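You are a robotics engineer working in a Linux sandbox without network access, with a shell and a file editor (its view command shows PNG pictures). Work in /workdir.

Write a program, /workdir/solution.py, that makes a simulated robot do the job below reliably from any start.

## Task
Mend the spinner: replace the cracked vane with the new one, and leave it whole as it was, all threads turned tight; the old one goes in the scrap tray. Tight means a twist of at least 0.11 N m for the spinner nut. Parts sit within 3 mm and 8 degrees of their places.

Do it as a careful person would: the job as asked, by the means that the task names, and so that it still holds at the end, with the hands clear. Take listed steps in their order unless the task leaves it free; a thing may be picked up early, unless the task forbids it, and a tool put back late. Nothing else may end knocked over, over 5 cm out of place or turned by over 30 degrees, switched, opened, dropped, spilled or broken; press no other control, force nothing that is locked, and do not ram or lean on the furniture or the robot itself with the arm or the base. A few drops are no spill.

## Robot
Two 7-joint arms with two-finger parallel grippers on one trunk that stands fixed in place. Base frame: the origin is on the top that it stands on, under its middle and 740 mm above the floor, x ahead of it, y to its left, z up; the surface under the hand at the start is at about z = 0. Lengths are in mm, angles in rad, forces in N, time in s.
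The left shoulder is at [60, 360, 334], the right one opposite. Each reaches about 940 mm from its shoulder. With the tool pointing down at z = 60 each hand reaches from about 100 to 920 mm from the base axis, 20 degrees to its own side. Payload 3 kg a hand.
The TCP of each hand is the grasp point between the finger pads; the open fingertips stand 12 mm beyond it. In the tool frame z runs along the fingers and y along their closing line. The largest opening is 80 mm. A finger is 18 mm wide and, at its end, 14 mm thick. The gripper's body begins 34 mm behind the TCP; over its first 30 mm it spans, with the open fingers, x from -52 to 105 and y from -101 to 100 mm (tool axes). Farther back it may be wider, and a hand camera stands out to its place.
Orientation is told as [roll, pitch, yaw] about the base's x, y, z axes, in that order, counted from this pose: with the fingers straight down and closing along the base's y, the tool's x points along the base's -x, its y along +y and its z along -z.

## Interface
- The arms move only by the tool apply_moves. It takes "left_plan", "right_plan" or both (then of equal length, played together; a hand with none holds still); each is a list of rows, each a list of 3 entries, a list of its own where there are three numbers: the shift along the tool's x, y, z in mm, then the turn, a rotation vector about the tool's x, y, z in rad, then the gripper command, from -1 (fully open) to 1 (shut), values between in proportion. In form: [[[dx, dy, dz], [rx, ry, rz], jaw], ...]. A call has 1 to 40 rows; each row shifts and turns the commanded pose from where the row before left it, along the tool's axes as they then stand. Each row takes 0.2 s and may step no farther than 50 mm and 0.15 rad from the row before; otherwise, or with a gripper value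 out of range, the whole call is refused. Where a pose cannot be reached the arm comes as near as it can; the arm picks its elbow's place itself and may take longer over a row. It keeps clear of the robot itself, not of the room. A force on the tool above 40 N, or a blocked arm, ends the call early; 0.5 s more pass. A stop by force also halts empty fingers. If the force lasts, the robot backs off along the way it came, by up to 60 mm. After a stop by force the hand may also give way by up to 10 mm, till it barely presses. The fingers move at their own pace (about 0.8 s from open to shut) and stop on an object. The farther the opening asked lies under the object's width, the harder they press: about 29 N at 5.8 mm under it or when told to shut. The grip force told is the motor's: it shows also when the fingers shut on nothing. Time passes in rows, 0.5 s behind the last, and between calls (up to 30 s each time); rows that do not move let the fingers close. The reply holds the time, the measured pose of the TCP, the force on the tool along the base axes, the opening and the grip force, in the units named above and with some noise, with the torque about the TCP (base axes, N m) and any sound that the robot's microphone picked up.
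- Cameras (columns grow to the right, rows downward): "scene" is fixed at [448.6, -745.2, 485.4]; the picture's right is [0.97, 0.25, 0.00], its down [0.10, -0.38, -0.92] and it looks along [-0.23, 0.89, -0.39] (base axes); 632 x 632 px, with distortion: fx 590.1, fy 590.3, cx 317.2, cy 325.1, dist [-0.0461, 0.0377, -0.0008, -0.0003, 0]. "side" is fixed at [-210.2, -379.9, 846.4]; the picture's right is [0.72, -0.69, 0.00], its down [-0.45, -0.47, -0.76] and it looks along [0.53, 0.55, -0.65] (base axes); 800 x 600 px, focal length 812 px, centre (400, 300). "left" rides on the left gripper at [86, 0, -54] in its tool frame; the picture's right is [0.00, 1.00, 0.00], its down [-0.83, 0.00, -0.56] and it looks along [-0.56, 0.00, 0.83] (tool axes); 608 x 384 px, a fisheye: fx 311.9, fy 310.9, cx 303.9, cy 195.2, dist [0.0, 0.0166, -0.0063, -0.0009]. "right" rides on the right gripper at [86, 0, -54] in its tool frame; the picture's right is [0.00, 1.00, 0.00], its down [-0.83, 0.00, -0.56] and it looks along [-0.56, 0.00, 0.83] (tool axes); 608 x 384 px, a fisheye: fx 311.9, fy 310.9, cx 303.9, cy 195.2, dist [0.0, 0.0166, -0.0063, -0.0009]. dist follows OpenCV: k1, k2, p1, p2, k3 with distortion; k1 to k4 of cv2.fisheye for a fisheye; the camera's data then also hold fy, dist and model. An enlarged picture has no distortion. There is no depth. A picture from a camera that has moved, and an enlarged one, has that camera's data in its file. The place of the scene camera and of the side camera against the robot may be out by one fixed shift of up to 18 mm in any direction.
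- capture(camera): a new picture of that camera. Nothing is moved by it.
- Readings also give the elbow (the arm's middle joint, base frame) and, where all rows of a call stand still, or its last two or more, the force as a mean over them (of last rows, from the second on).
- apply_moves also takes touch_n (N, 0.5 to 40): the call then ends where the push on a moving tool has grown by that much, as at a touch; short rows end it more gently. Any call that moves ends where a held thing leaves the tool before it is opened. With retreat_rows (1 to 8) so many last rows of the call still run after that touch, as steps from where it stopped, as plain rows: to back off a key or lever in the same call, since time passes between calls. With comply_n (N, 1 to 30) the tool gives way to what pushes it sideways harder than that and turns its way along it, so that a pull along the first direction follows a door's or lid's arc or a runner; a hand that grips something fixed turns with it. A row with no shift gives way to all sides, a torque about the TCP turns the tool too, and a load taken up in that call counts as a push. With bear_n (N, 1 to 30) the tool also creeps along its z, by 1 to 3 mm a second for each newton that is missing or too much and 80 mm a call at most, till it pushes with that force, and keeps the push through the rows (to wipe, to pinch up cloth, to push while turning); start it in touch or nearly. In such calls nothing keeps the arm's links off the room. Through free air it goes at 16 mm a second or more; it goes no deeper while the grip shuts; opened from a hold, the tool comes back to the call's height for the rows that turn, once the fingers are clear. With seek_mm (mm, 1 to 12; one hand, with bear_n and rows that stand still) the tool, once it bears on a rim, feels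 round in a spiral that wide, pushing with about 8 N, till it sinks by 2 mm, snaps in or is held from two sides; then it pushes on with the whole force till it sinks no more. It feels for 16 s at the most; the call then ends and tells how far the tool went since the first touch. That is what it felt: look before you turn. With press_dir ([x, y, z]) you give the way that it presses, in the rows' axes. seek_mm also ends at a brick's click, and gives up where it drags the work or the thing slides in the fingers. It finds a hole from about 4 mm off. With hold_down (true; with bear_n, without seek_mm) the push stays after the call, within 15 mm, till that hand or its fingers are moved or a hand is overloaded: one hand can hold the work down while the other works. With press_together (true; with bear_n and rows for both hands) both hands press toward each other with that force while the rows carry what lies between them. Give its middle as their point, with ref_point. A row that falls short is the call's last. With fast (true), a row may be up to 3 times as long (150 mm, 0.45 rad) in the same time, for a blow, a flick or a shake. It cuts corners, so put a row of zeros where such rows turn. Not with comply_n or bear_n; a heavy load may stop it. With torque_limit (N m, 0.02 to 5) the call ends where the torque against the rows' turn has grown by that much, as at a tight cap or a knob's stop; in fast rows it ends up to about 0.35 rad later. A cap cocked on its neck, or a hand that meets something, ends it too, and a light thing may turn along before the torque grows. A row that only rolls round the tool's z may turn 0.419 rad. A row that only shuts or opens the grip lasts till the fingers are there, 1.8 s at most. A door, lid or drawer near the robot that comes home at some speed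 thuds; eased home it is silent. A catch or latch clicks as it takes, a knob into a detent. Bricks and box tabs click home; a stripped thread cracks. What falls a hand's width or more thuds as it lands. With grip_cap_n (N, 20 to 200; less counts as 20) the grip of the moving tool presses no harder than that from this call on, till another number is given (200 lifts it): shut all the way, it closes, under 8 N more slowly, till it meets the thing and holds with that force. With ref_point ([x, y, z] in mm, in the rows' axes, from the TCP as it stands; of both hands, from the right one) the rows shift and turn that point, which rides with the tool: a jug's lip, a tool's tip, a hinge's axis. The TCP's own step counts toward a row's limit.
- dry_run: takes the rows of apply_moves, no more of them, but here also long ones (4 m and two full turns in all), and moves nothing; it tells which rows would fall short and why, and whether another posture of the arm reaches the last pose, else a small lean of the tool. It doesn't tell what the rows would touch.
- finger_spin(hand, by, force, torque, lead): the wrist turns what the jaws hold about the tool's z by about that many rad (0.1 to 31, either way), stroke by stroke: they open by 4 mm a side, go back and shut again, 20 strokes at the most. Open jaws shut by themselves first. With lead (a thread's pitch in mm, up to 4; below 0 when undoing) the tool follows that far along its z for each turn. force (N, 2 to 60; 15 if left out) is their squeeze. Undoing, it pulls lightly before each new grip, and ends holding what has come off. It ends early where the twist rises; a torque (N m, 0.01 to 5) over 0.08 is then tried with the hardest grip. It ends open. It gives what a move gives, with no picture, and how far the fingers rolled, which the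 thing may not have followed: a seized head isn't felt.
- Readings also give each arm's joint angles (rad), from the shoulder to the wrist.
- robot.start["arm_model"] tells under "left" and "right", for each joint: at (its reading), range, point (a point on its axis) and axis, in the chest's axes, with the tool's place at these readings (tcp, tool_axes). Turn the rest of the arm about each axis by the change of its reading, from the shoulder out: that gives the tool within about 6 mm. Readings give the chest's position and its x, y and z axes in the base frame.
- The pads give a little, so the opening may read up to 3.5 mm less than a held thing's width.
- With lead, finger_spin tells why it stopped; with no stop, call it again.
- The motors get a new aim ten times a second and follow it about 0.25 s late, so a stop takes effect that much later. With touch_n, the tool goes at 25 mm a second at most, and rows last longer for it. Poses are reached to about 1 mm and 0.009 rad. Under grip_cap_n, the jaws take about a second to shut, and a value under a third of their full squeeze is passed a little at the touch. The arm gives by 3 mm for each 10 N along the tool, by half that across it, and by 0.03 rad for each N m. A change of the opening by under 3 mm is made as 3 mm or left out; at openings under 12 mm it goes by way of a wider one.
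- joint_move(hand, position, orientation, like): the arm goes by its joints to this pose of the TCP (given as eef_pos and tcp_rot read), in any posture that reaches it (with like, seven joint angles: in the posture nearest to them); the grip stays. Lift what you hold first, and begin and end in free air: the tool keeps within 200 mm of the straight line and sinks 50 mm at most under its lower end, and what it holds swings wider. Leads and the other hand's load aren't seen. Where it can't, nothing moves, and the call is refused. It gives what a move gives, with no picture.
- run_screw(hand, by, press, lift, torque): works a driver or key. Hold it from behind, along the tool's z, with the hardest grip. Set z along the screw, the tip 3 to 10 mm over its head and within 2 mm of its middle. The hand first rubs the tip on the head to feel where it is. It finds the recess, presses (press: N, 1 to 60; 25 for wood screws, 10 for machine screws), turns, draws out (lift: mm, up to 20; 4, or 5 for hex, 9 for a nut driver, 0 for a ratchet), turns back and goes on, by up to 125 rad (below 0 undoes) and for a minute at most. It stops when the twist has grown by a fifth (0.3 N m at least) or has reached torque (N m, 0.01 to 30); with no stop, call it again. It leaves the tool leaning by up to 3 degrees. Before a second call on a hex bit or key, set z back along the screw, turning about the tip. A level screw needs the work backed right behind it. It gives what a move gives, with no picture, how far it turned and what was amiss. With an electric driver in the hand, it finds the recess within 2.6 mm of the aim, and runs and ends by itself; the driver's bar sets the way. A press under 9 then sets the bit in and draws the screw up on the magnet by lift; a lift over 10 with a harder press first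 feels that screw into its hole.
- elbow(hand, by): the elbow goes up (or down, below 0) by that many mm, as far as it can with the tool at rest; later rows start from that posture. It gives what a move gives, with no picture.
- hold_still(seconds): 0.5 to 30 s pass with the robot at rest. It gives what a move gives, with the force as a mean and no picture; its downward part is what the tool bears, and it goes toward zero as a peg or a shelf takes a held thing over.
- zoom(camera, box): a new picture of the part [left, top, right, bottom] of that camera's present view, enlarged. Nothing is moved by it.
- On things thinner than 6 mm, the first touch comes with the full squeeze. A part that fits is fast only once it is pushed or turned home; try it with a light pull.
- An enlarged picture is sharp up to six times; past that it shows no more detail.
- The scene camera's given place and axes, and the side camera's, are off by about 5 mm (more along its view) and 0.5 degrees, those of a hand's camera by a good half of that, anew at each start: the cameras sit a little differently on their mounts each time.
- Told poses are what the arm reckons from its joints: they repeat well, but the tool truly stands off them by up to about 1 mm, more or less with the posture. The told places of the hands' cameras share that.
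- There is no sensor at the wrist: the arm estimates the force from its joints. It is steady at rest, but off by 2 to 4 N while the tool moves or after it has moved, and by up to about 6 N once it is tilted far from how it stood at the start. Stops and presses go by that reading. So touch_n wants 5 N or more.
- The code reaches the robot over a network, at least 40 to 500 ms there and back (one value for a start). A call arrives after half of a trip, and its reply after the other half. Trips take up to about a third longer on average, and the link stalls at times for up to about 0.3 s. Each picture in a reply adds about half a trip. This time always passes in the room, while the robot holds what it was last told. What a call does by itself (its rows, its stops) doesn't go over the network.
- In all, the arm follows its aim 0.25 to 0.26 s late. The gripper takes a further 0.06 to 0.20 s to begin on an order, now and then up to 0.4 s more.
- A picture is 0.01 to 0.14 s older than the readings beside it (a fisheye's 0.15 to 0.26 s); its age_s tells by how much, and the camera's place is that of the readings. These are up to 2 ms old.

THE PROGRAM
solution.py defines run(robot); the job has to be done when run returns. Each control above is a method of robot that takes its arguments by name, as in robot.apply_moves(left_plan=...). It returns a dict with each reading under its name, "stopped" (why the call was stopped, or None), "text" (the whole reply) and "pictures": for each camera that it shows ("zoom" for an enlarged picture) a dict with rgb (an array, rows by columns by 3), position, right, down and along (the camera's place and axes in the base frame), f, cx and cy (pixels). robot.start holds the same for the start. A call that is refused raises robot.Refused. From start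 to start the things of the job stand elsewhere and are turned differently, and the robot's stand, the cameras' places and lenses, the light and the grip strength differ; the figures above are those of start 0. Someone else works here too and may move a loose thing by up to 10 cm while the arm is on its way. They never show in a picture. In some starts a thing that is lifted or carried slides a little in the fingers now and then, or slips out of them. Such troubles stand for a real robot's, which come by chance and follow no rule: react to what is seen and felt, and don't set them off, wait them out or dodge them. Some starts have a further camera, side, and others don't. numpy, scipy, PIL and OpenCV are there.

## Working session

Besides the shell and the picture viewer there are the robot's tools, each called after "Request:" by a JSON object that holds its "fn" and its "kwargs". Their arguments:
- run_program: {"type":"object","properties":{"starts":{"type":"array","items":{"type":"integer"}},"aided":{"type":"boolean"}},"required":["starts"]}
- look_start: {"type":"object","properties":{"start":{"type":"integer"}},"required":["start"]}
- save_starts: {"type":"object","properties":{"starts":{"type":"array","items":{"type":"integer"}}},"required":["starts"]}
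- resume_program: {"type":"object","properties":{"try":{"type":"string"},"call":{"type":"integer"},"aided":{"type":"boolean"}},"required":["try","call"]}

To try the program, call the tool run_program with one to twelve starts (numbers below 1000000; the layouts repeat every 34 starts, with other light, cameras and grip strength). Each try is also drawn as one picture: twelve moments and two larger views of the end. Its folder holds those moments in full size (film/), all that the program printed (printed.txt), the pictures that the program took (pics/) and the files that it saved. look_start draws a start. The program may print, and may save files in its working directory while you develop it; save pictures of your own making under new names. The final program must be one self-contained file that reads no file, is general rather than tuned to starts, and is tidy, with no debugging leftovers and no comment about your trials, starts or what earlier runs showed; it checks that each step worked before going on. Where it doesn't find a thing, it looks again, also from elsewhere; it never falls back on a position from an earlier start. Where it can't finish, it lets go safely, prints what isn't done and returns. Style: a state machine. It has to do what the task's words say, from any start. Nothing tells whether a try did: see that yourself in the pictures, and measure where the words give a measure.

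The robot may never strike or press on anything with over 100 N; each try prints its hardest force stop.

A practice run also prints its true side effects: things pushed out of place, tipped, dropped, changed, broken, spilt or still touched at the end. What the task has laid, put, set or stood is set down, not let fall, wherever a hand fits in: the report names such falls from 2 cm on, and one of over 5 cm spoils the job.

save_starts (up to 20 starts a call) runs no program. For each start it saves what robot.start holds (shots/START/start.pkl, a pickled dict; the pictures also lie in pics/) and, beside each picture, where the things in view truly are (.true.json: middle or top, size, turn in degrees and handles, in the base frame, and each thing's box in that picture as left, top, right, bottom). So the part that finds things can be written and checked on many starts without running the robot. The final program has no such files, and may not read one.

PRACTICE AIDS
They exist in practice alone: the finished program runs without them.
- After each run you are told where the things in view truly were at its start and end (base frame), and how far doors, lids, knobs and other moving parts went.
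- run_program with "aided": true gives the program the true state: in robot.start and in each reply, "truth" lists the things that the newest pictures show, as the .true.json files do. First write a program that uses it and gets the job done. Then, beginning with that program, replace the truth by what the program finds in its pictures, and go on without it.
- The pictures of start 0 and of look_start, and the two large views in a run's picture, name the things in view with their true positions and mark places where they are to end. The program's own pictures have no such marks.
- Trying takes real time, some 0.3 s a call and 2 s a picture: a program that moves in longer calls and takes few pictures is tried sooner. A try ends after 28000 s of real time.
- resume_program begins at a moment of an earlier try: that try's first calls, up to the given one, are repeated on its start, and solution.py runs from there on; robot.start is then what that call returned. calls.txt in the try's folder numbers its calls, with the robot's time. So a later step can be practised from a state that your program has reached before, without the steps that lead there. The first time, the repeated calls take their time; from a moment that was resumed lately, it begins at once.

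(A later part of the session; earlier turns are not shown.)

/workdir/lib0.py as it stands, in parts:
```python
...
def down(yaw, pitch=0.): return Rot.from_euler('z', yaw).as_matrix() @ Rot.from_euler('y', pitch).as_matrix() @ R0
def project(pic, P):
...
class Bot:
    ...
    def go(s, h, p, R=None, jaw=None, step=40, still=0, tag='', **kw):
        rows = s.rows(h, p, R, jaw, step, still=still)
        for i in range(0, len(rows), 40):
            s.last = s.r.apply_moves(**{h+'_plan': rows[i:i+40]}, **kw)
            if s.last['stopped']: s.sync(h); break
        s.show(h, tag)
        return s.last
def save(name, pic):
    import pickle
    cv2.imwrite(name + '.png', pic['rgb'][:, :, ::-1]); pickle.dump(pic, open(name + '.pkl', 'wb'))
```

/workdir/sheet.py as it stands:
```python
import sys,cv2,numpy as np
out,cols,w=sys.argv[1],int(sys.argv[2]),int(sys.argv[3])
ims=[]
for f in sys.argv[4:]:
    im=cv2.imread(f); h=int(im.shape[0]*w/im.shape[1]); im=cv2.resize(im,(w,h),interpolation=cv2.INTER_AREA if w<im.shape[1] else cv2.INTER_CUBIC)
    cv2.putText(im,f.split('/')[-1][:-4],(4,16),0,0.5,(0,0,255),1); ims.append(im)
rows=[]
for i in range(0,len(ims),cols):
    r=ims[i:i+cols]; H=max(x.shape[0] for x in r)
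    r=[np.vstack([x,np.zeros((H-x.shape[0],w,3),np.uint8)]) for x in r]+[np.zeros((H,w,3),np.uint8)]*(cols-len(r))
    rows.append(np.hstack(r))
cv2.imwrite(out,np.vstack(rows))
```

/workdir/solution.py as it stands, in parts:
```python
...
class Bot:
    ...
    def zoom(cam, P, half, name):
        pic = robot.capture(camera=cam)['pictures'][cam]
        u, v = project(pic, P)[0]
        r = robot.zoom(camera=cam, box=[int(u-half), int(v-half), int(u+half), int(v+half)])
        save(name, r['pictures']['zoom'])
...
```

View /workdir/my/a.png

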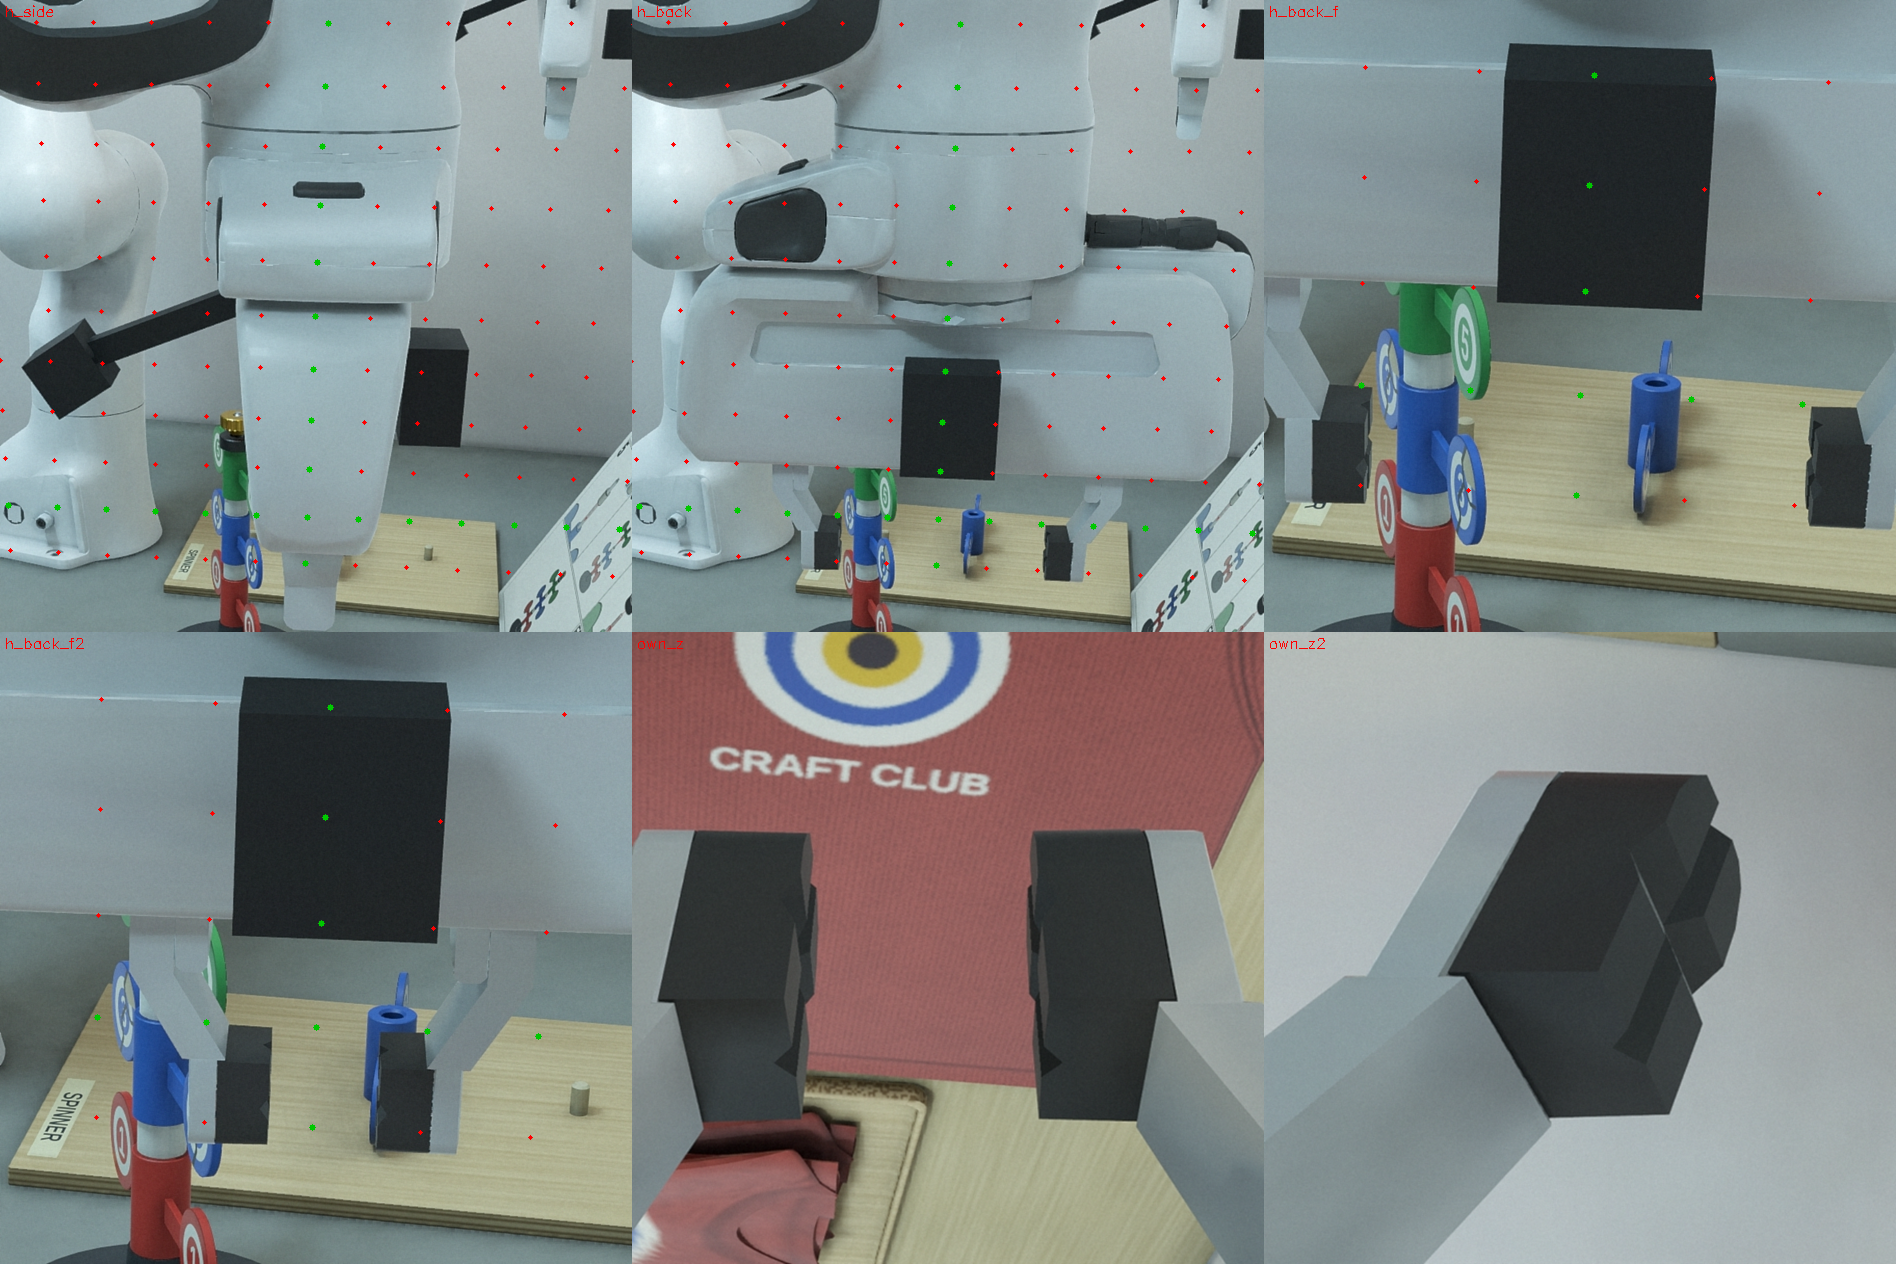

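```bash
cd /workdir; cat > e3.py <<'EOF'
def run(robot):
    b = Bot(robot)
    T = {t['name']: t for t in robot.start['truth']}
    S = np.array(T['spinner foot']['centre'])
    def look(name, P, half=60):
        r = robot.capture(camera='right'); pic = r['pictures']['right']; save(name, pic)
        print([(t['name'], t.get('centre'), t['yaw'], t.get('tilt')) for t in r['truth'] if 'spinner' in t['name'] or 'vane' in t['name'] or 'wash' in t['name']])
        u, v = project(pic, P)[0]
        r = robot.zoom(camera='right', box=[int(u-half), int(v-half), int(u+half), min(384,int(v+half))])
        save(name+'_z', r['pictures']['zoom'])
    b.go('left', [450, 420, 420])
    yaw = 1.0
    b.go('right', [S[0], S[1], 330], down(yaw))
    b.go('right', [S[0], S[1], 250], down(yaw), jaw=-0.1)
    look('a', [S[0], S[1], 215])
    b.go('right', [S[0], S[1], 214], down(yaw), jaw=-0.1, step=15)
    look('b', [S[0], S[1], 215])
    for k in range(3):
        r = robot.finger_spin(hand='right', by=-31, lead=-1.0, force=20, torque=0.5)
        print(r['text']); b.last = r
        look('c%d' % k, [S[0], S[1], 215])
        if r['right_grip_force'] > 3: break
EOF
cat lib0.py e3.py > solution.py
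```

```text
(no output)
```

Request:
{"fn": "run_program", "kwargs": {"starts": [0], "aided": true}}

```text
start 0: the program ran to its end; ended at 190 s after 17 calls; force stops 0; side effects: sp nut is still touched; picture: runs/005_start0/film.png
truly, at the start (base frame, mm): spinner foot middle [260.0, 123.0, 108.0], turned -63.0 degrees; red vane middle [260.0, 123.0, 62.0], turned -63.0 degrees; vane spacer middle [260.0, 123.0, 89.0], turned -63.0 degrees; new vane middle [314.0, 359.0, 29.0], turned -87.0 degrees; vane spacer middle [260.0, 123.0, 143.0], turned -63.0 degrees; green vane middle [260.0, 123.0, 170.0], turned -63.0 degrees; thrust washer middle [260.0, 123.0, 194.0], turned -63.0 degrees; spinner nut middle [260.0, 123.0, 208.0], turned -63.0 degrees; cracked vane middle [260.0, 123.0, 116.0], turned -63.0 degrees; scrap top [346.0, -153.0, 4.0], turned -104.0 degrees; spinner leaflet middle [571.0, 103.0, 133.0], turned -88.0 degrees; scrap tray middle [346.0, -153.0, 15.0], turned -104.0 degrees; vane board middle [313.0, 359.0, 12.0], turned -88.0 degrees
truly, at the end (base frame, mm): spinner foot middle [260.0, 123.0, 108.0], turned -63.0 degrees; red vane middle [260.0, 123.0, 62.0], turned -63.0 degrees; vane spacer middle [260.0, 123.0, 89.0], turned -63.0 degrees; new vane middle [314.0, 359.0, 29.0], turned -87.0 degrees; vane spacer middle [260.0, 123.0, 143.0], turned -63.0 degrees; green vane middle [260.0, 123.0, 170.0], turned -63.0 degrees; thrust washer middle [260.0, 123.0, 194.0], turned -63.0 degrees; spinner nut middle [260.0, 123.0, 219.0], turned 140.0 degrees; cracked vane middle [260.0, 123.0, 116.0], turned -63.0 degrees; scrap top [346.0, -153.0, 4.0], turned -104.0 degrees; vane board middle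 [313.0, 359.0, 12.0], turned -88.0 degrees; spinner leaflet middle [571.0, 103.0, 133.0], turned -88.0 degrees; scrap tray middle [346.0, -153.0, 15.0], turned -104.0 degrees
.23, 0.14]
left_opening: 80.2
left_grip_force: 0.0
left_joint angles: [-0.003, -0.527, -0.122, 2.361, -0.065, 1.302, -0.094]
left_elbow: [-28.2, 369.8, 647.8]
right_eef_pos: [260.6, 122.5, 218.6]
right_tcp_rot: [-0.013, -0.001, -1.786]
right_ft_force: [2.0, -1.3, 0.7]
right_mean force: [1.97, -1.29, 0.63]
right_moment: [-0.04, 0.18, -0.08]
right_opening: 39.1
right_grip_force: 0.0
right_joint angles: [0.391, 0.113, 0.787, 2.285, -0.096, 0.782, -3.253]
right_elbow: [124.0, -269.9, 641.1]
chest position: [-0.0, 0.2, 333.9]
chest axes: [[1.0, 0.0, 0.0], [0.0, 1.0, 0.0], [0.0, 0.0, 1.0]]
fingers rolled: -15.708
strokes: 6
[('spinner foot', [260.0, 123.0, 108.0], -63.0, 0), ('red vane', [260.0, 123.0, 62.0], -63.0, 0), ('vane spacer', [260.0, 123.0, 89.0], -63.0, 0), ('new vane', [314.0, 359.0, 29.0], -87.0, 0), ('vane spacer', [260.0, 123.0, 143.0], -63.0, 0), ('green vane', [260.0, 123.0, 170.0], -63.0, 0), ('thrust washer', [260.0, 123.0, 194.0], -63.0, 0), ('spinner nut', [260.0, 123.0, 213.0], -41.0, 0), ('cracked vane', [260.0, 123.0, 116.0], -63.0, 0), ('vane board', [313.0, 359.0, 12.0], -88.0, 0), ('spinner leaflet', [571.0, 103.0, 133.0], -88.0, 0)]
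clock: 190.2
left_eef_pos: [449.9, 419.6, 419.5]
left_tcp_rot: [0.002, -0.002, -0.002]
left_ft_force: [2.7, -0.3, 0.4]
left_moment: [-0.07, 0.22, 0.13]
left_opening: 80.2
left_grip_force: 0.1
left_joint angles: [-0.003, -0.527, -0.122, 2.361, -0.065, 1.302, -0.094]
left_elbow: [-28.2, 369.8, 647.8]
right_eef_pos: [259.8, 121.7, 225.4]
right_tcp_rot: [-0.012, -0.003, -1.78]
right_ft_force: [1.4, 0.3, -0.2]
right_moment: [-0.16, 0.24, 0.04]
right_opening: 25.1
right_grip_force: 17.3
right_joint angles: [0.379, 0.096, 0.799, 2.281, -0.08, 0.801, -3.269]
right_elbow: [118.9, -272.9, 642.9]
chest position: [-0.0, 0.2, 333.9]
chest axes: [[1.0, 0.0, 0.0], [0.0, 1.0, 0.0], [0.0, 0.0, 1.0]]
fingers rolled: -9.425
strokes: 4
stopped: it has come off its thread and is still held
[('spinner foot', [260.0, 123.0, 108.0], -63.0, 0), ('red vane', [260.0, 123.0, 62.0], -63.0, 0), ('vane spacer', [260.0, 123.0, 89.0], -63.0, 0), ('new vane', [314.0, 359.0, 29.0], -87.0, 0), ('vane spacer', [260.0, 123.0, 143.0], -63.0, 0), ('green vane', [260.0, 123.0, 170.0], -63.0, 0), ('thrust washer', [260.0, 123.0, 194.0], -63.0, 0), ('spinner nut', [260.0, 123.0, 219.0], 140.0, 1), ('cracked vane', [260.0, 123.0, 116.0], -63.0, 0), ('vane board', [313.0, 359.0, 12.0], -88.0, 0), ('spinner leaflet', [571.0, 103.0, 133.0], -88.0, 0)]
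```

```bash
cd /workdir; grep -v "^left_\|chest" runs/005_start0/printed.txt | cut -c1-330; cd runs/005_start0; python3 ../../sheet.py ../../my/a.png 4 450 a_z.png b_z.png c0_z.png c2_z.png a.png b.png c0.png c2.png
```

```text
 left t 1.0 p [449.3, 420.3, 419.4] rot [-0.002, -0.002, -0.002] F [2.9, -0.9, 0.8] M [0.0, 0.24, 0.18] open 80.2 0.0 stop None q [-0.003, -0.529, -0.124, 2.363, -0.063, 1.302, -0.096] pics []
 right t 3.3 p [259.2, 122.6, 329.8] rot [0.003, 0.003, 1.005] F [1.5, -0.9, 0.8] M [-0.01, 0.12, -0.01] open 80.2 0.0 stop None q [0.799, -0.075, 0.372, 2.157, 0.035, 1.058, 0.148] pics []
 right t 4.2 p [259.7, 123.1, 249.6] rot [0.003, 0.005, 1.004] F [2.1, -0.9, 1.1] M [-0.07, 0.25, -0.05] open 44.1 0.0 stop None q [0.796, 0.033, 0.384, 2.258, -0.01, 0.857, 0.183] pics []
[('spinner foot', [260.0, 123.0, 108.0], -63.0, 0), ('red vane', [260.0, 123.0, 62.0], -63.0, 0), ('vane spacer', [260.0, 123.0, 89.0], -63.0, 0), ('new vane', [314.0, 359.0, 29.0], -87.0, 0), ('vane spacer', [260.0, 123.0, 143.0], -63.0, 0), ('green vane', [260.0, 123.0, 170.0], -63.0, 0), ('thrust washer', [260.0, 123.0, 194.0
 right t 5.6 p [259.4, 122.6, 213.8] rot [0.003, 0.004, 1.004] F [0.9, -0.2, 0.2] M [-0.12, 0.09, 0.15] open 44.1 0.0 stop None q [0.796, 0.094, 0.382, 2.29, -0.045, 0.768, 0.206] pics []
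[('spinner foot', [260.0, 123.0, 108.0], -63.0, 0), ('red vane', [260.0, 123.0, 62.0], -63.0, 0), ('vane spacer', [260.0, 123.0, 89.0], -63.0, 0), ('new vane', [314.0, 359.0, 29.0], -87.0, 0), ('vane spacer', [260.0, 123.0, 143.0], -63.0, 0), ('green vane', [260.0, 123.0, 170.0], -63.0, 0), ('thrust washer', [260.0, 123.0, 194.0
clock: 71.8
right_eef_pos: [260.5, 122.2, 216.5]
right_tcp_rot: [-0.012, 0.003, -1.793]
right_ft_force: [2.0, 0.2, -0.5]
right_mean force: [2.0, 0.24, -0.6]
right_moment: [-0.03, 0.12, 0.15]
right_opening: 39.1
right_grip_force: 0.1
right_joint angles: [0.442, 0.11, 0.735, 2.292, -0.087, 0.77, -3.255]
right_elbow: [123.1, -268.8, 641.0]
fingers rolled: -16.057
strokes: 6
[('spinner foot', [260.0, 123.0, 108.0], -63.0, 0), ('red vane', [260.0, 123.0, 62.0], -63.0, 0), ('vane spacer', [260.0, 123.0, 89.0], -63.0, 0), ('new vane', [314.0, 359.0, 29.0], -87.0, 0), ('vane spacer', [260.0, 123.0, 143.0], -63.0, 0), ('green vane', [260.0, 123.0, 170.0], -63.0, 0), ('thrust washer', [260.0, 123.0, 194.0
clock: 145.1
right_eef_pos: [260.6, 122.5, 218.6]
right_tcp_rot: [-0.013, -0.001, -1.786]
right_ft_force: [2.0, -1.3, 0.7]
right_mean force: [1.97, -1.29, 0.63]
right_moment: [-0.04, 0.18, -0.08]
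right_opening: 39.1
right_grip_force: 0.0
right_joint angles: [0.391, 0.113, 0.787, 2.285, -0.096, 0.782, -3.253]
right_elbow: [124.0, -269.9, 641.1]
fingers rolled: -15.708
strokes: 6
[('spinner foot', [260.0, 123.0, 108.0], -63.0, 0), ('red vane', [260.0, 123.0, 62.0], -63.0, 0), ('vane spacer', [260.0, 123.0, 89.0], -63.0, 0), ('new vane', [314.0, 359.0, 29.0], -87.0, 0), ('vane spacer', [260.0, 123.0, 143.0], -63.0, 0), ('green vane', [260.0, 123.0, 170.0], -63.0, 0), ('thrust washer', [260.0, 123.0, 194.0
clock: 190.2
right_eef_pos: [259.8, 121.7, 225.4]
right_tcp_rot: [-0.012, -0.003, -1.78]
right_ft_force: [1.4, 0.3, -0.2]
right_moment: [-0.16, 0.24, 0.04]
right_opening: 25.1
right_grip_force: 17.3
right_joint angles: [0.379, 0.096, 0.799, 2.281, -0.08, 0.801, -3.269]
right_elbow: [118.9, -272.9, 642.9]
fingers rolled: -9.425
strokes: 4
stopped: it has come off its thread and is still held
[('spinner foot', [260.0, 123.0, 108.0], -63.0, 0), ('red vane', [260.0, 123.0, 62.0], -63.0, 0), ('vane spacer', [260.0, 123.0, 89.0], -63.0, 0), ('new vane', [314.0, 359.0, 29.0], -87.0, 0), ('vane spacer', [260.0, 123.0, 143.0], -63.0, 0), ('green vane', [260.0, 123.0, 170.0], -63.0, 0), ('thrust washer', [260.0, 123.0, 194.0
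```

View /workdir/my/a.png

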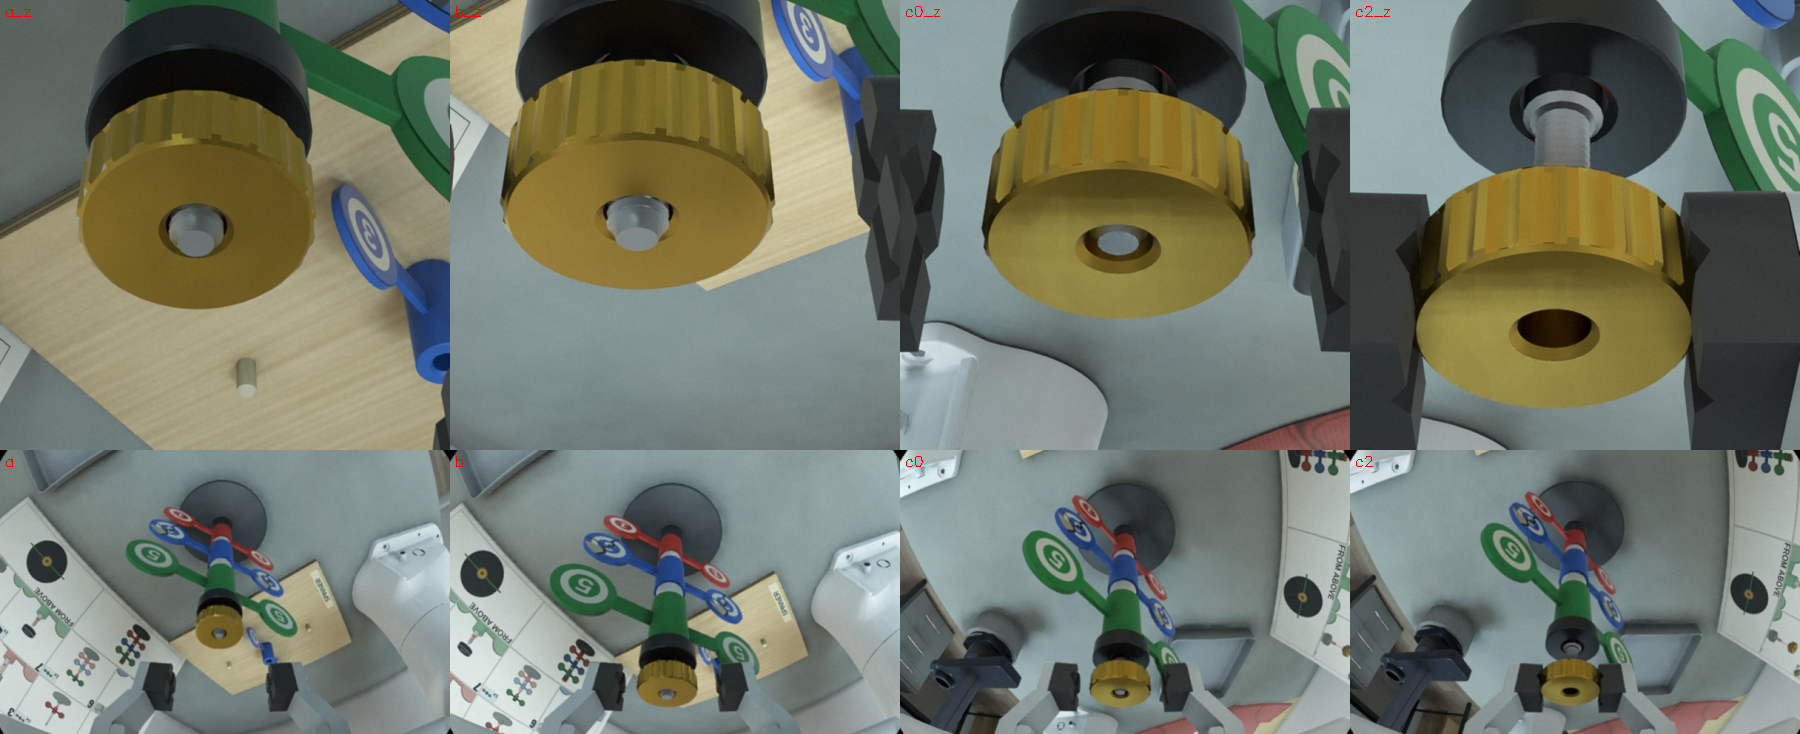

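```bash
cd /workdir; cat > kin.py <<'EOF'
from lib0 import *
import pickle, json, glob
class Kin:
    def __init__(s, m, chest=(0,0,334.)):
        s.q0=np.array(m['at']); s.lo,s.hi=np.array(m['range']).T
        s.pt=np.array(m['point'])+chest; s.ax=np.array(m['axis']); s.ax/=np.linalg.norm(s.ax,axis=1)[:,None]
        s.tcp=np.array(m['tcp'])+chest; s.R=Rot.from_matrix(np.array(m['tool_axes']).T).as_matrix()
    def fk(s,q):
        R=np.eye(3); t=np.zeros(3); P=[];A=[]
        Ms=Rot.from_rotvec(s.ax*(q-s.q0)[:,None]).as_matrix()
        for i in range(7):
            P.append(R@s.pt[i]+t); A.append(R@s.ax[i])
            t=t+R@(s.pt[i]-Ms[i]@s.pt[i]); R=R@Ms[i]
        return R@s.tcp+t,R@s.R,np.array(P),np.array(A)
    def ik(s,p,R,q,margin=0.05,it=60):
        q=q.copy()
        for _ in range(it):
            pp,RR,P,A=s.fk(q)
            e=np.r_[(p-pp)/300,Rot.from_matrix(R@RR.T).as_rotvec()]
            if np.abs(e).max()<1e-3: return q,True
            J=np.r_[np.cross(A,pp-P).T/300,A.T]
            e*=min(1,0.3/np.linalg.norm(e))
            w=np.ones(7)
            for k in range(2):
                dq=(J*w).T@np.linalg.solve((J*w)@(J*w).T+1e-4*np.eye(6),e)*w
                bad=((q+dq>s.hi-margin)|(q+dq<s.lo+margin))&(w>0)
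                if not bad.any() or k: break
                w[bad]=0.02
            q=np.clip(q+dq,s.lo+margin,s.hi-margin)
        return q,False
def layout(sn):
    T={}
    for f in glob.glob(f'shots/{sn}/pics/*.true.json'):
        for t in json.load(open(f))['things']: T[t['name']]=t
    return T
def tilted(az,th,inside):
    """hand stands out toward azimuth az, leaning by th"""
    return down(az,th) if inside else down(az+np.pi,-th)
EOF
cat > t2.py <<'EOF'
from kin import *
d=pickle.load(open('shots/0/start.pkl','rb'))
K={h:Kin(d['arm_model'][h]) for h in ('left','right')}
print(down(0,0.5)[:,2], down(0,.5)[:,0])
def out(az,th,inside):
    u=np.array([np.cos(az),np.sin(az),0]); z=-u*np.sin(th)-np.array([0,0,1])*np.cos(th)
    x=u*np.cos(th)-np.array([0,0,1])*np.sin(th)
    if inside: x=-x
    return np.c_[x,np.cross(z,x),z]
def solve(h,p,R):
    k=K[h]; best=None
    for q7 in (-3,-1.5,0,1.5):
        S=k.pt[1]; a=np.arctan2(p[1]-S[1],p[0]-S[0])*np.sign(k.ax[0][2])
        q=np.array([a,-0.5,0,2.3,0,1.3,q7]); q,ok=k.ik(p,R,q)
        if ok:
            e=k.fk(q)[2][3]
            if best is None or e[2]>best[1][2]: best=(q,e)
    return best
np.set_printoptions(precision=2,suppress=True,linewidth=200)
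for sn in range(24):
    T=layout(sn); S=np.array(T['spinner foot']['centre']); y=np.radians(T['spinner foot']['yaw']); N=np.array(T['new vane']['centre']); yn=np.radians(T['new vane']['yaw'])
    print(sn,S[:2],T['spinner foot']['yaw'])
    for name,C,yy,z in (('sp',S,y,119),('bd',N,yn,32)):
      for az in (yy,yy+np.pi):
        p=np.r_[C[:2]+58*np.array([np.cos(az),np.sin(az)]),z]
        R=out(az,np.radians(22),False); r=solve('left',p,R)
        print('    ',name,round(np.degrees(az)),'cam',(p+R@[95,0,-60]).round(),r)
EOF
python3 t2.py
```

```text
[-0.47942554  0.         -0.87758256] [-0.87758256  0.          0.47942554]
0 [260. 123.] -63.0
     sp -63 cam [337. -27. 139.] (array([ 0.95,  0.08, -0.02,  2.57, -0.08,  0.87, -3.25]), array([123.58, 273.88, 642.58]))
     sp 117 cam [183. 273. 139.] (array([-1.83,  0.22,  2.78,  2.94,  2.57, -0.04, -2.73]), array([ 89.44, 362.53, 659.3 ]))
     bd -87 cam [323. 191.  52.] (array([ 0.55,  0.17, -0.29,  2.91, -1.04,  0.37, -3.38]), array([184.24, 312.13, 632.25]))
     bd 93 cam [305. 527.  52.] (array([-0.77,  0.18,  0.51,  2.93,  1.13,  0.32, -2.89]), array([178.72, 418.21, 632.67]))
1 [141. 106.] -147.0
     sp -147 cam [ -0.  14. 139.] (array([ 2.19, -0.22, -0.67,  2.9 , -0.7 ,  0.76, -3.56]), array([104.37, 334.13, 656.56]))
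     sp 33 cam [282. 198. 139.] None
     bd -91 cam [309. 170.  52.] (array([ 0.63,  0.17, -0.29,  2.91, -1.03,  0.37, -3.38]), array([179.86, 302.45, 632.34]))
     bd 89 cam [315. 508.  52.] (array([-0.72,  0.18,  0.55,  2.93,  1.13,  0.32, -2.89]), array([181.95, 410.51, 632.77]))
2 [240.  89.] -108.0
     sp -108 cam [188. -71. 139.] (array([ 1.21,  0.04, -0.02,  2.63, -0.34,  0.8 , -3.56]), array([ 95.25, 271.29, 646.37]))
     sp 72 cam [292. 249. 139.] None
     bd -90 cam [323. 181.  52.] (array([ 0.58,  0.18, -0.29,  2.89, -1.04,  0.37, -3.41]), array([185.1 , 306.97, 631.02]))
     bd 90 cam [323. 519.  52.] (array([-0.53,  0.17,  0.33,  2.9 ,  1.12,  0.36, -2.89]), array([187.06, 403.78, 631.7 ]))
3 [299.  27.] -114.0
     sp -114 cam [ 230. -127.  139.] (array([ 0.34,  0.3 ,  0.8 ,  2.38, -0.63,  0.93, -3.51]), array([179.45, 255.19, 619.37]))
     sp 66 cam [368. 181. 139.] (array([ 1.15, -0.02, -0.34,  2.77,  0.99,  0.42, -2.11]), array([115.03, 305.28, 651.27]))
     bd -89 cam [326. 155.  52.] (array([ 0.69,  0.19, -0.3 ,  2.87, -0.89,  0.38, -3.43]), array([181.34, 292.01, 629.53]))
     bd 91 cam [320. 493.  52.] (array([-1.19,  0.29,  1.01,  2.96,  0.94,  0.16, -2.69]), array([174.08, 458.14, 623.9 ]))
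4 [204.  71.] -126.0
     sp -126 cam [105. -65. 139.] (array([-0.15, -0.56,  1.66,  2.69,  0.44,  0.76,  2.01]), array([-100.3 ,  253.31,  597.84]))
     sp 54 cam [303. 207. 139.] (array([ 0.22, -0.28,  0.73,  2.97,  1.19,  0.6 , -2.34]), array([ 21.23, 311.95, 654.74]))
     bd -89 cam [319. 180.  52.] (array([ 0.59,  0.17, -0.29,  2.9 , -1.03,  0.37, -3.39]), array([183.02, 306.93, 631.88]))
     bd 91 cam [313. 518.  52.] (array([-0.69,  0.17,  0.48,  2.92,  1.13,  0.33, -2.89]), array([182.13, 411.71, 632.49]))
5 [204.  32.] -112.0
     sp -112 cam [ 141. -124.  139.] (array([ 1.35,  0.13, -0.02,  2.5 , -0.29,  0.85, -3.53]), array([ 88.27, 240.3 , 636.58]))
     sp 68 cam [267. 188. 139.] (array([ 0.63, -0.19,  0.48,  2.95,  1.35,  0.38, -2.12]), array([ 48.31, 321.5 , 658.14]))
     bd -86 cam [308. 157.  52.] (array([ 0.71,  0.16, -0.3 ,  2.92, -0.88,  0.38, -3.36]), array([173.84, 294.66, 633.09]))
     bd 94 cam [284. 493.  52.] (array([-1.88, -0.46,  1.92,  2.96,  1.63,  0.81, -3.04]), array([184.3 , 225.93, 604.68]))
6 [200.  71.] -107.0
     sp -107 cam [151. -90. 139.] (array([ 1.32,  0.05, -0.02,  2.61, -0.28,  0.82, -3.49]), array([ 86.6 , 263.87, 645.02]))
     sp 73 cam [249. 232. 139.] (array([ 2.66, -0.15, -2.24,  2.81, -2.18, -0.32,  0.77]), array([177.63, 347.8 , 638.47]))
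     bd -85 cam [311. 140.  52.] (array([ 0.65,  0.17, -0.18,  2.89, -0.81,  0.41, -3.36]), array([175.26, 291.65, 631.87]))
     bd 95 cam [281. 476.  52.] (array([-1.83, -0.42,  1.93,  2.98,  1.68,  0.77, -3.  ]), array([173.67, 229.88, 611.2 ]))
7 [240.  86.] -97.0
     sp -97 cam [219. -81. 139.] (array([ 1.17,  0.08, -0.02,  2.58, -0.26,  0.84, -3.47]), array([102.42, 262.51, 642.84]))
     sp 83 cam [261. 253. 139.] (array([ 1.45,  0.15, -1.15,  2.91, -1.73, -0.52,  0.4 ]), array([144.21, 287.72, 641.19]))
     bd -87 cam [320. 146.  52.] (array([ 0.64,  0.18, -0.21,  2.87, -0.85,  0.41, -3.39]), array([179.56, 292.79, 630.43]))
     bd 93 cam [302. 482.  52.] (array([-1.93, -0.4 ,  1.99,  2.93,  1.6 ,  0.75, -3.  ]), array([185.19, 241.24, 611.33]))
8 [176. 124.] -113.0
     sp -113 cam [110. -31. 139.] (array([ 1.35, -0.1 , -0.01,  2.81, -0.32,  0.77, -3.5 ]), array([ 71.76, 310.32, 656.61]))
     sp 67 cam [242. 279. 139.] (array([ 2.24, -0.13, -1.98,  2.9 , -2.3 , -0.36,  0.62]), array([164.22, 369.78, 643.4 ]))
     bd -89 cam [315. 166.  52.] (array([ 0.65,  0.17, -0.3 ,  2.9 , -0.97,  0.38, -3.39]), array([179.71, 299.63, 631.84]))
     bd 91 cam [309. 504.  52.] (array([-1.  ,  0.21,  0.82,  2.95,  1.11,  0.25, -2.85]), array([176.5 , 430.16, 630.97]))
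9 [299.  78.] -41.0
     sp -41 cam [426. -33. 139.] (array([ 0.85,  0.22, -0.02,  2.36,  0.06,  0.94, -3.07]), array([158.67, 249.31, 625.03]))
     sp 139 cam [172. 189. 139.] (array([ 1.51, -0.15, -0.91,  2.89, -2.08,  0.08,  1.94]), array([125.21, 360.61, 654.04]))
     bd -93 cam [311. 199.  52.] (array([ 0.51,  0.17, -0.29,  2.91, -1.19,  0.36, -3.37]), array([185.58, 317.8 , 632.55]))
     bd 87 cam [329. 535.  52.] (array([-0.46,  0.17,  0.19,  2.88,  1.02,  0.39, -2.9 ]), array([187.52, 405.54, 631.24]))
10 [281.   0.] -146.0
     sp -146 cam [141. -94. 139.] (array([-0.69, -0.32,  1.99,  2.57, -0.14,  0.57,  2.01]), array([  7.65, 218.87, 623.88]))
     sp 34 cam [421.  94. 139.] (array([ 0.79,  0.11,  0.01,  2.57,  0.66,  0.64, -2.31]), array([140.99, 276.49, 639.2 ]))
     bd -90 cam [313. 185.  52.] (array([ 0.57,  0.17, -0.29,  2.91, -1.08,  0.37, -3.37]), array([182.52, 310.42, 632.69]))
     bd 90 cam [313. 523.  52.] (array([-0.71,  0.17,  0.48,  2.92,  1.09,  0.33, -2.89]), array([180.62, 414.1 , 632.68]))
11 [227.  20.] -28.0
     sp -28 cam [376. -59. 139.] (array([ 1.  ,  0.2 , -0.02,  2.4 ,  0.23,  0.9 , -2.83]), array([139.17, 240.15, 627.35]))
     sp 152 cam [ 78.  99. 139.] (array([ 2.41, -0.53, -1.37,  2.92, -1.66,  0.7 ,  2.03]), array([222.64, 398.11, 614.68]))
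     bd -94 cam [327. 161.  52.] (array([ 0.64,  0.2 , -0.29,  2.85, -0.99,  0.37, -3.46]), array([186.33, 295.11, 628.13]))
     bd 86 cam [351. 497.  52.] (array([-0.1 ,  0.19, -0.01,  2.85,  1.16,  0.41, -2.88]), array([199.3 , 374.05, 629.1 ]))
12 [126.  30.] -86.0
     sp -86 cam [ 138. -138.  139.] (array([ 1.43,  0.14, -0.02,  2.48, -0.04,  0.91, -3.21]), array([ 79.81, 235.22, 635.2 ]))
     sp 94 cam [114. 198. 139.] (array([ 1.22, -0.17,  0.41,  2.93,  2.32,  0.02, -2.18]), array([ 36.67, 328.54, 658.27]))
     bd -88 cam [319. 147.  52.] (array([ 0.64,  0.18, -0.21,  2.87, -0.87,  0.4 , -3.4 ]), array([179.85, 293.14, 630.39]))
     bd 92 cam [307. 483.  52.] (array([-0.83,  0.2 ,  0.75,  2.94,  1.29,  0.26, -2.91]), array([183.95, 412.21, 631.65]))
13 [221.  78.] -89.0
     sp -89 cam [224. -91. 139.] (array([ 1.19,  0.09, -0.02,  2.55, -0.18,  0.86, -3.38]), array([102.35, 257.08, 641.08]))
     sp 91 cam [218. 247. 139.] (array([ 1.99, -0.35, -0.89,  2.99,  1.89, -0.1 , -2.38]), array([143.11, 389.02, 648.53]))
     bd -89 cam [318. 141.  52.] (array([ 0.66,  0.18, -0.22,  2.87, -0.86,  0.4 , -3.41]), array([179.39, 290.23, 629.91]))
     bd 91 cam [312. 479.  52.] (array([-1.19,  0.31,  1.07,  2.97,  1.04,  0.13, -2.74]), array([176.58, 458.17, 622.89]))
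14 [254.  28.] -115.0
     sp -115 cam [ 183. -125.  139.] (array([ 0.89,  0.17,  0.34,  2.46, -0.43,  0.85, -3.57]), array([121.14, 241.04, 631.98]))
     sp 65 cam [325. 181. 139.] (array([ 0.91, -0.08,  0.01,  2.86,  1.09,  0.39, -2.11]), array([ 93.45, 315.83, 655.89]))
     bd -98 cam [319. 178.  52.] (array([ 0.58,  0.19, -0.3 ,  2.86, -1.14,  0.36, -3.44]), array([188.53, 304.94, 629.18]))
     bd 82 cam [365. 512.  52.] (array([-0.15,  0.2 , -0.01,  2.82,  1.02,  0.43, -2.87]), array([201.77, 382.8 , 627.37]))
15 [345. 107.] -53.0
     sp -53 cam [446. -28. 139.] (array([ 0.79,  0.24, -0.02,  2.33, -0.06,  0.95, -3.25]), array([170.21, 250.68, 621.38]))
     sp 127 cam [244. 242. 139.] (array([-0.05, -0.15,  1.02,  2.88,  1.98,  0.11, -1.9 ]), array([ 60.14, 289.61, 652.96]))
     bd -88 cam [312. 170.  52.] (array([ 0.64,  0.17, -0.3 ,  2.91, -0.97,  0.38, -3.37]), array([178.52, 301.65, 632.71]))
     bd 92 cam [300. 506.  52.] (array([-2.81, -0.16,  2.69,  2.93,  1.38,  0.46, -3.01]), array([190.  , 353.38, 633.58]))
16 [242. 113.] -84.0
     sp -84 cam [260. -55. 139.] (array([ 1.09,  0.05, -0.02,  2.61, -0.19,  0.85, -3.38]), array([106.65, 274.1 , 645.65]))
     sp 96 cam [224. 281. 139.] (array([-1.27,  0.41,  2.19,  2.98,  2.06, -0.14, -2.65]), array([148.32, 417.4 , 643.19]))
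     bd -87 cam [323. 143.  52.] (array([ 0.65,  0.19, -0.21,  2.86, -0.83,  0.41, -3.4 ]), array([180.06, 290.64, 629.73]))
     bd 93 cam [305. 479.  52.] (array([-1.16,  0.29,  1.05,  2.97,  1.17,  0.14, -2.81]), array([177.82, 450.66, 624.84]))
17 [353.  11.] -48.0
     sp -48 cam [ 466. -114.  139.] (array([ 0.88,  0.42, -0.02,  2.04,  0.02,  1.07, -3.13]), array([190.29, 204.13, 589.76]))
     sp 132 cam [240. 136. 139.] (array([ 1.08,  0.05, -0.17,  2.94,  0.08, -0.23, -0.01]), array([118.86, 279.82, 645.11]))
     bd -87 cam [318. 100.  52.] (array([ 0.62,  0.21, -0.05,  2.81, -0.72,  0.46, -3.38]), array([180.23, 278.52, 626.56]))
     bd 93 cam [300. 436.  52.] (array([-1.66, -0.45,  1.94,  2.95,  1.74,  0.79, -2.91]), array([152.09, 203.  , 605.22]))
18 [202.  34.] -51.0
     sp -51 cam [308. -97. 139.] (array([ 1.12,  0.18, -0.02,  2.42,  0.1 ,  0.92, -3.01]), array([121.6 , 237.06, 630.27]))
     sp 129 cam [ 96. 165. 139.] (array([ 1.49, -0.17, -0.55,  2.95, -1.97,  0.11,  1.99]), array([104.24, 348.73, 657.41]))
     bd -90 cam [299. 163.  52.] (array([ 0.67,  0.16, -0.3 ,  2.93, -1.  ,  0.37, -3.35]), array([174.91, 299.65, 633.72]))
     bd 90 cam [299. 501.  52.] (array([-2.46, -0.2 ,  2.38,  2.94,  1.42,  0.53, -3.05]), array([190.31, 327.56, 631.76]))
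19 [310.  -6.] -83.0
     sp -83 cam [ 331. -173.  139.] (array([ 1.09,  0.36, -0.02,  2.14, -0.16,  1.01, -3.41]), array([149.38, 193.48, 600.4 ]))
     sp 97 cam [289. 161. 139.] (array([ 0.94,  0.02,  0.11,  2.75,  1.48,  0.15, -1.85]), array([105.15, 283.11, 648.22]))
     bd -89 cam [318. 109.  52.] (array([ 0.77,  0.2 , -0.21,  2.83, -0.72,  0.43, -3.43]), array([175.11, 273.19, 627.08]))
     bd 91 cam [312. 447.  52.] (array([-0.99,  0.3 ,  1.03,  2.94,  1.34,  0.13, -2.87]), array([192.94, 433.24, 623.23]))
20 [329. 115.] -53.0
     sp -53 cam [430. -20. 139.] (array([ 0.8 ,  0.2 , -0.02,  2.39, -0.06,  0.93, -3.24]), array([161.21, 257.44, 627.12]))
     sp 127 cam [228. 250. 139.] (array([ 0.27, -0.15,  0.72,  2.91,  2.07,  0.08, -1.99]), array([ 60.48, 303.64, 655.73]))
     bd -97 cam [320. 229.  52.] (array([ 2.  , -0.44, -2.02,  2.86, -1.59,  0.77, -3.35]), array([197.86, 481.38, 604.09]))
     bd 83 cam [362. 563.  52.] (array([-0.32,  0.22, -0.02,  2.79,  0.86,  0.46, -2.87]), array([199.89, 408.73, 625.1 ]))
21 [184. 100.] -55.0
     sp -55 cam [281. -38. 139.] (array([ 1.11,  0.03, -0.03,  2.64,  0.06,  0.86, -3.07]), array([102.91, 278.86, 647.46]))
     sp 125 cam [ 87. 238. 139.] None
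     bd -94 cam [319. 186.  52.] (array([ 0.56,  0.18, -0.3 ,  2.88, -1.12,  0.36, -3.41]), array([187.13, 309.55, 630.61]))
     bd 86 cam [343. 522.  52.] (array([-0.29,  0.18,  0.08,  2.86,  1.06,  0.41, -2.89]), array([194.53, 392.84, 629.81]))
22 [206. 109.] -118.0
     sp -118 cam [127. -40. 139.] (array([ 1.55, -0.06, -0.26,  2.77, -0.41,  0.76, -3.57]), array([ 82.86, 300.41, 654.33]))
     sp 62 cam [285. 258. 139.] (array([-0.85,  0.78,  1.65,  2.78,  2.18, -0.51, -3.55]), array([264.83, 470.02, 563.42]))
     bd -95 cam [321. 176.  52.] (array([ 0.59,  0.19, -0.3 ,  2.87, -1.09,  0.36, -3.43]), array([187.15, 303.86, 629.57]))
     bd 85 cam [351. 512.  52.] (array([-0.19,  0.19,  0.03,  2.85,  1.08,  0.42, -2.89]), array([197.94, 384.16, 629.08]))
23 [185.  23.] -116.0
     sp -116 cam [ 111. -128.  139.] (array([ 1.41,  0.13, -0.02,  2.5 , -0.3 ,  0.85, -3.54]), array([ 81.07, 238.52, 636.46]))
     sp 64 cam [259. 174. 139.] (array([ 0.73, -0.18,  0.43,  2.95,  1.32,  0.37, -2.12]), array([ 50.46, 322.67, 658.35]))
     bd -87 cam [315. 184.  52.] (array([ 0.58,  0.16, -0.29,  2.92, -1.02,  0.37, -3.36]), array([180.84, 309.19, 633.16]))
     bd 93 cam [297. 520.  52.] (array([-2.24, -0.31,  2.12,  2.91,  1.46,  0.65, -3.06]), array([200.99, 296.24, 621.66]))
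```

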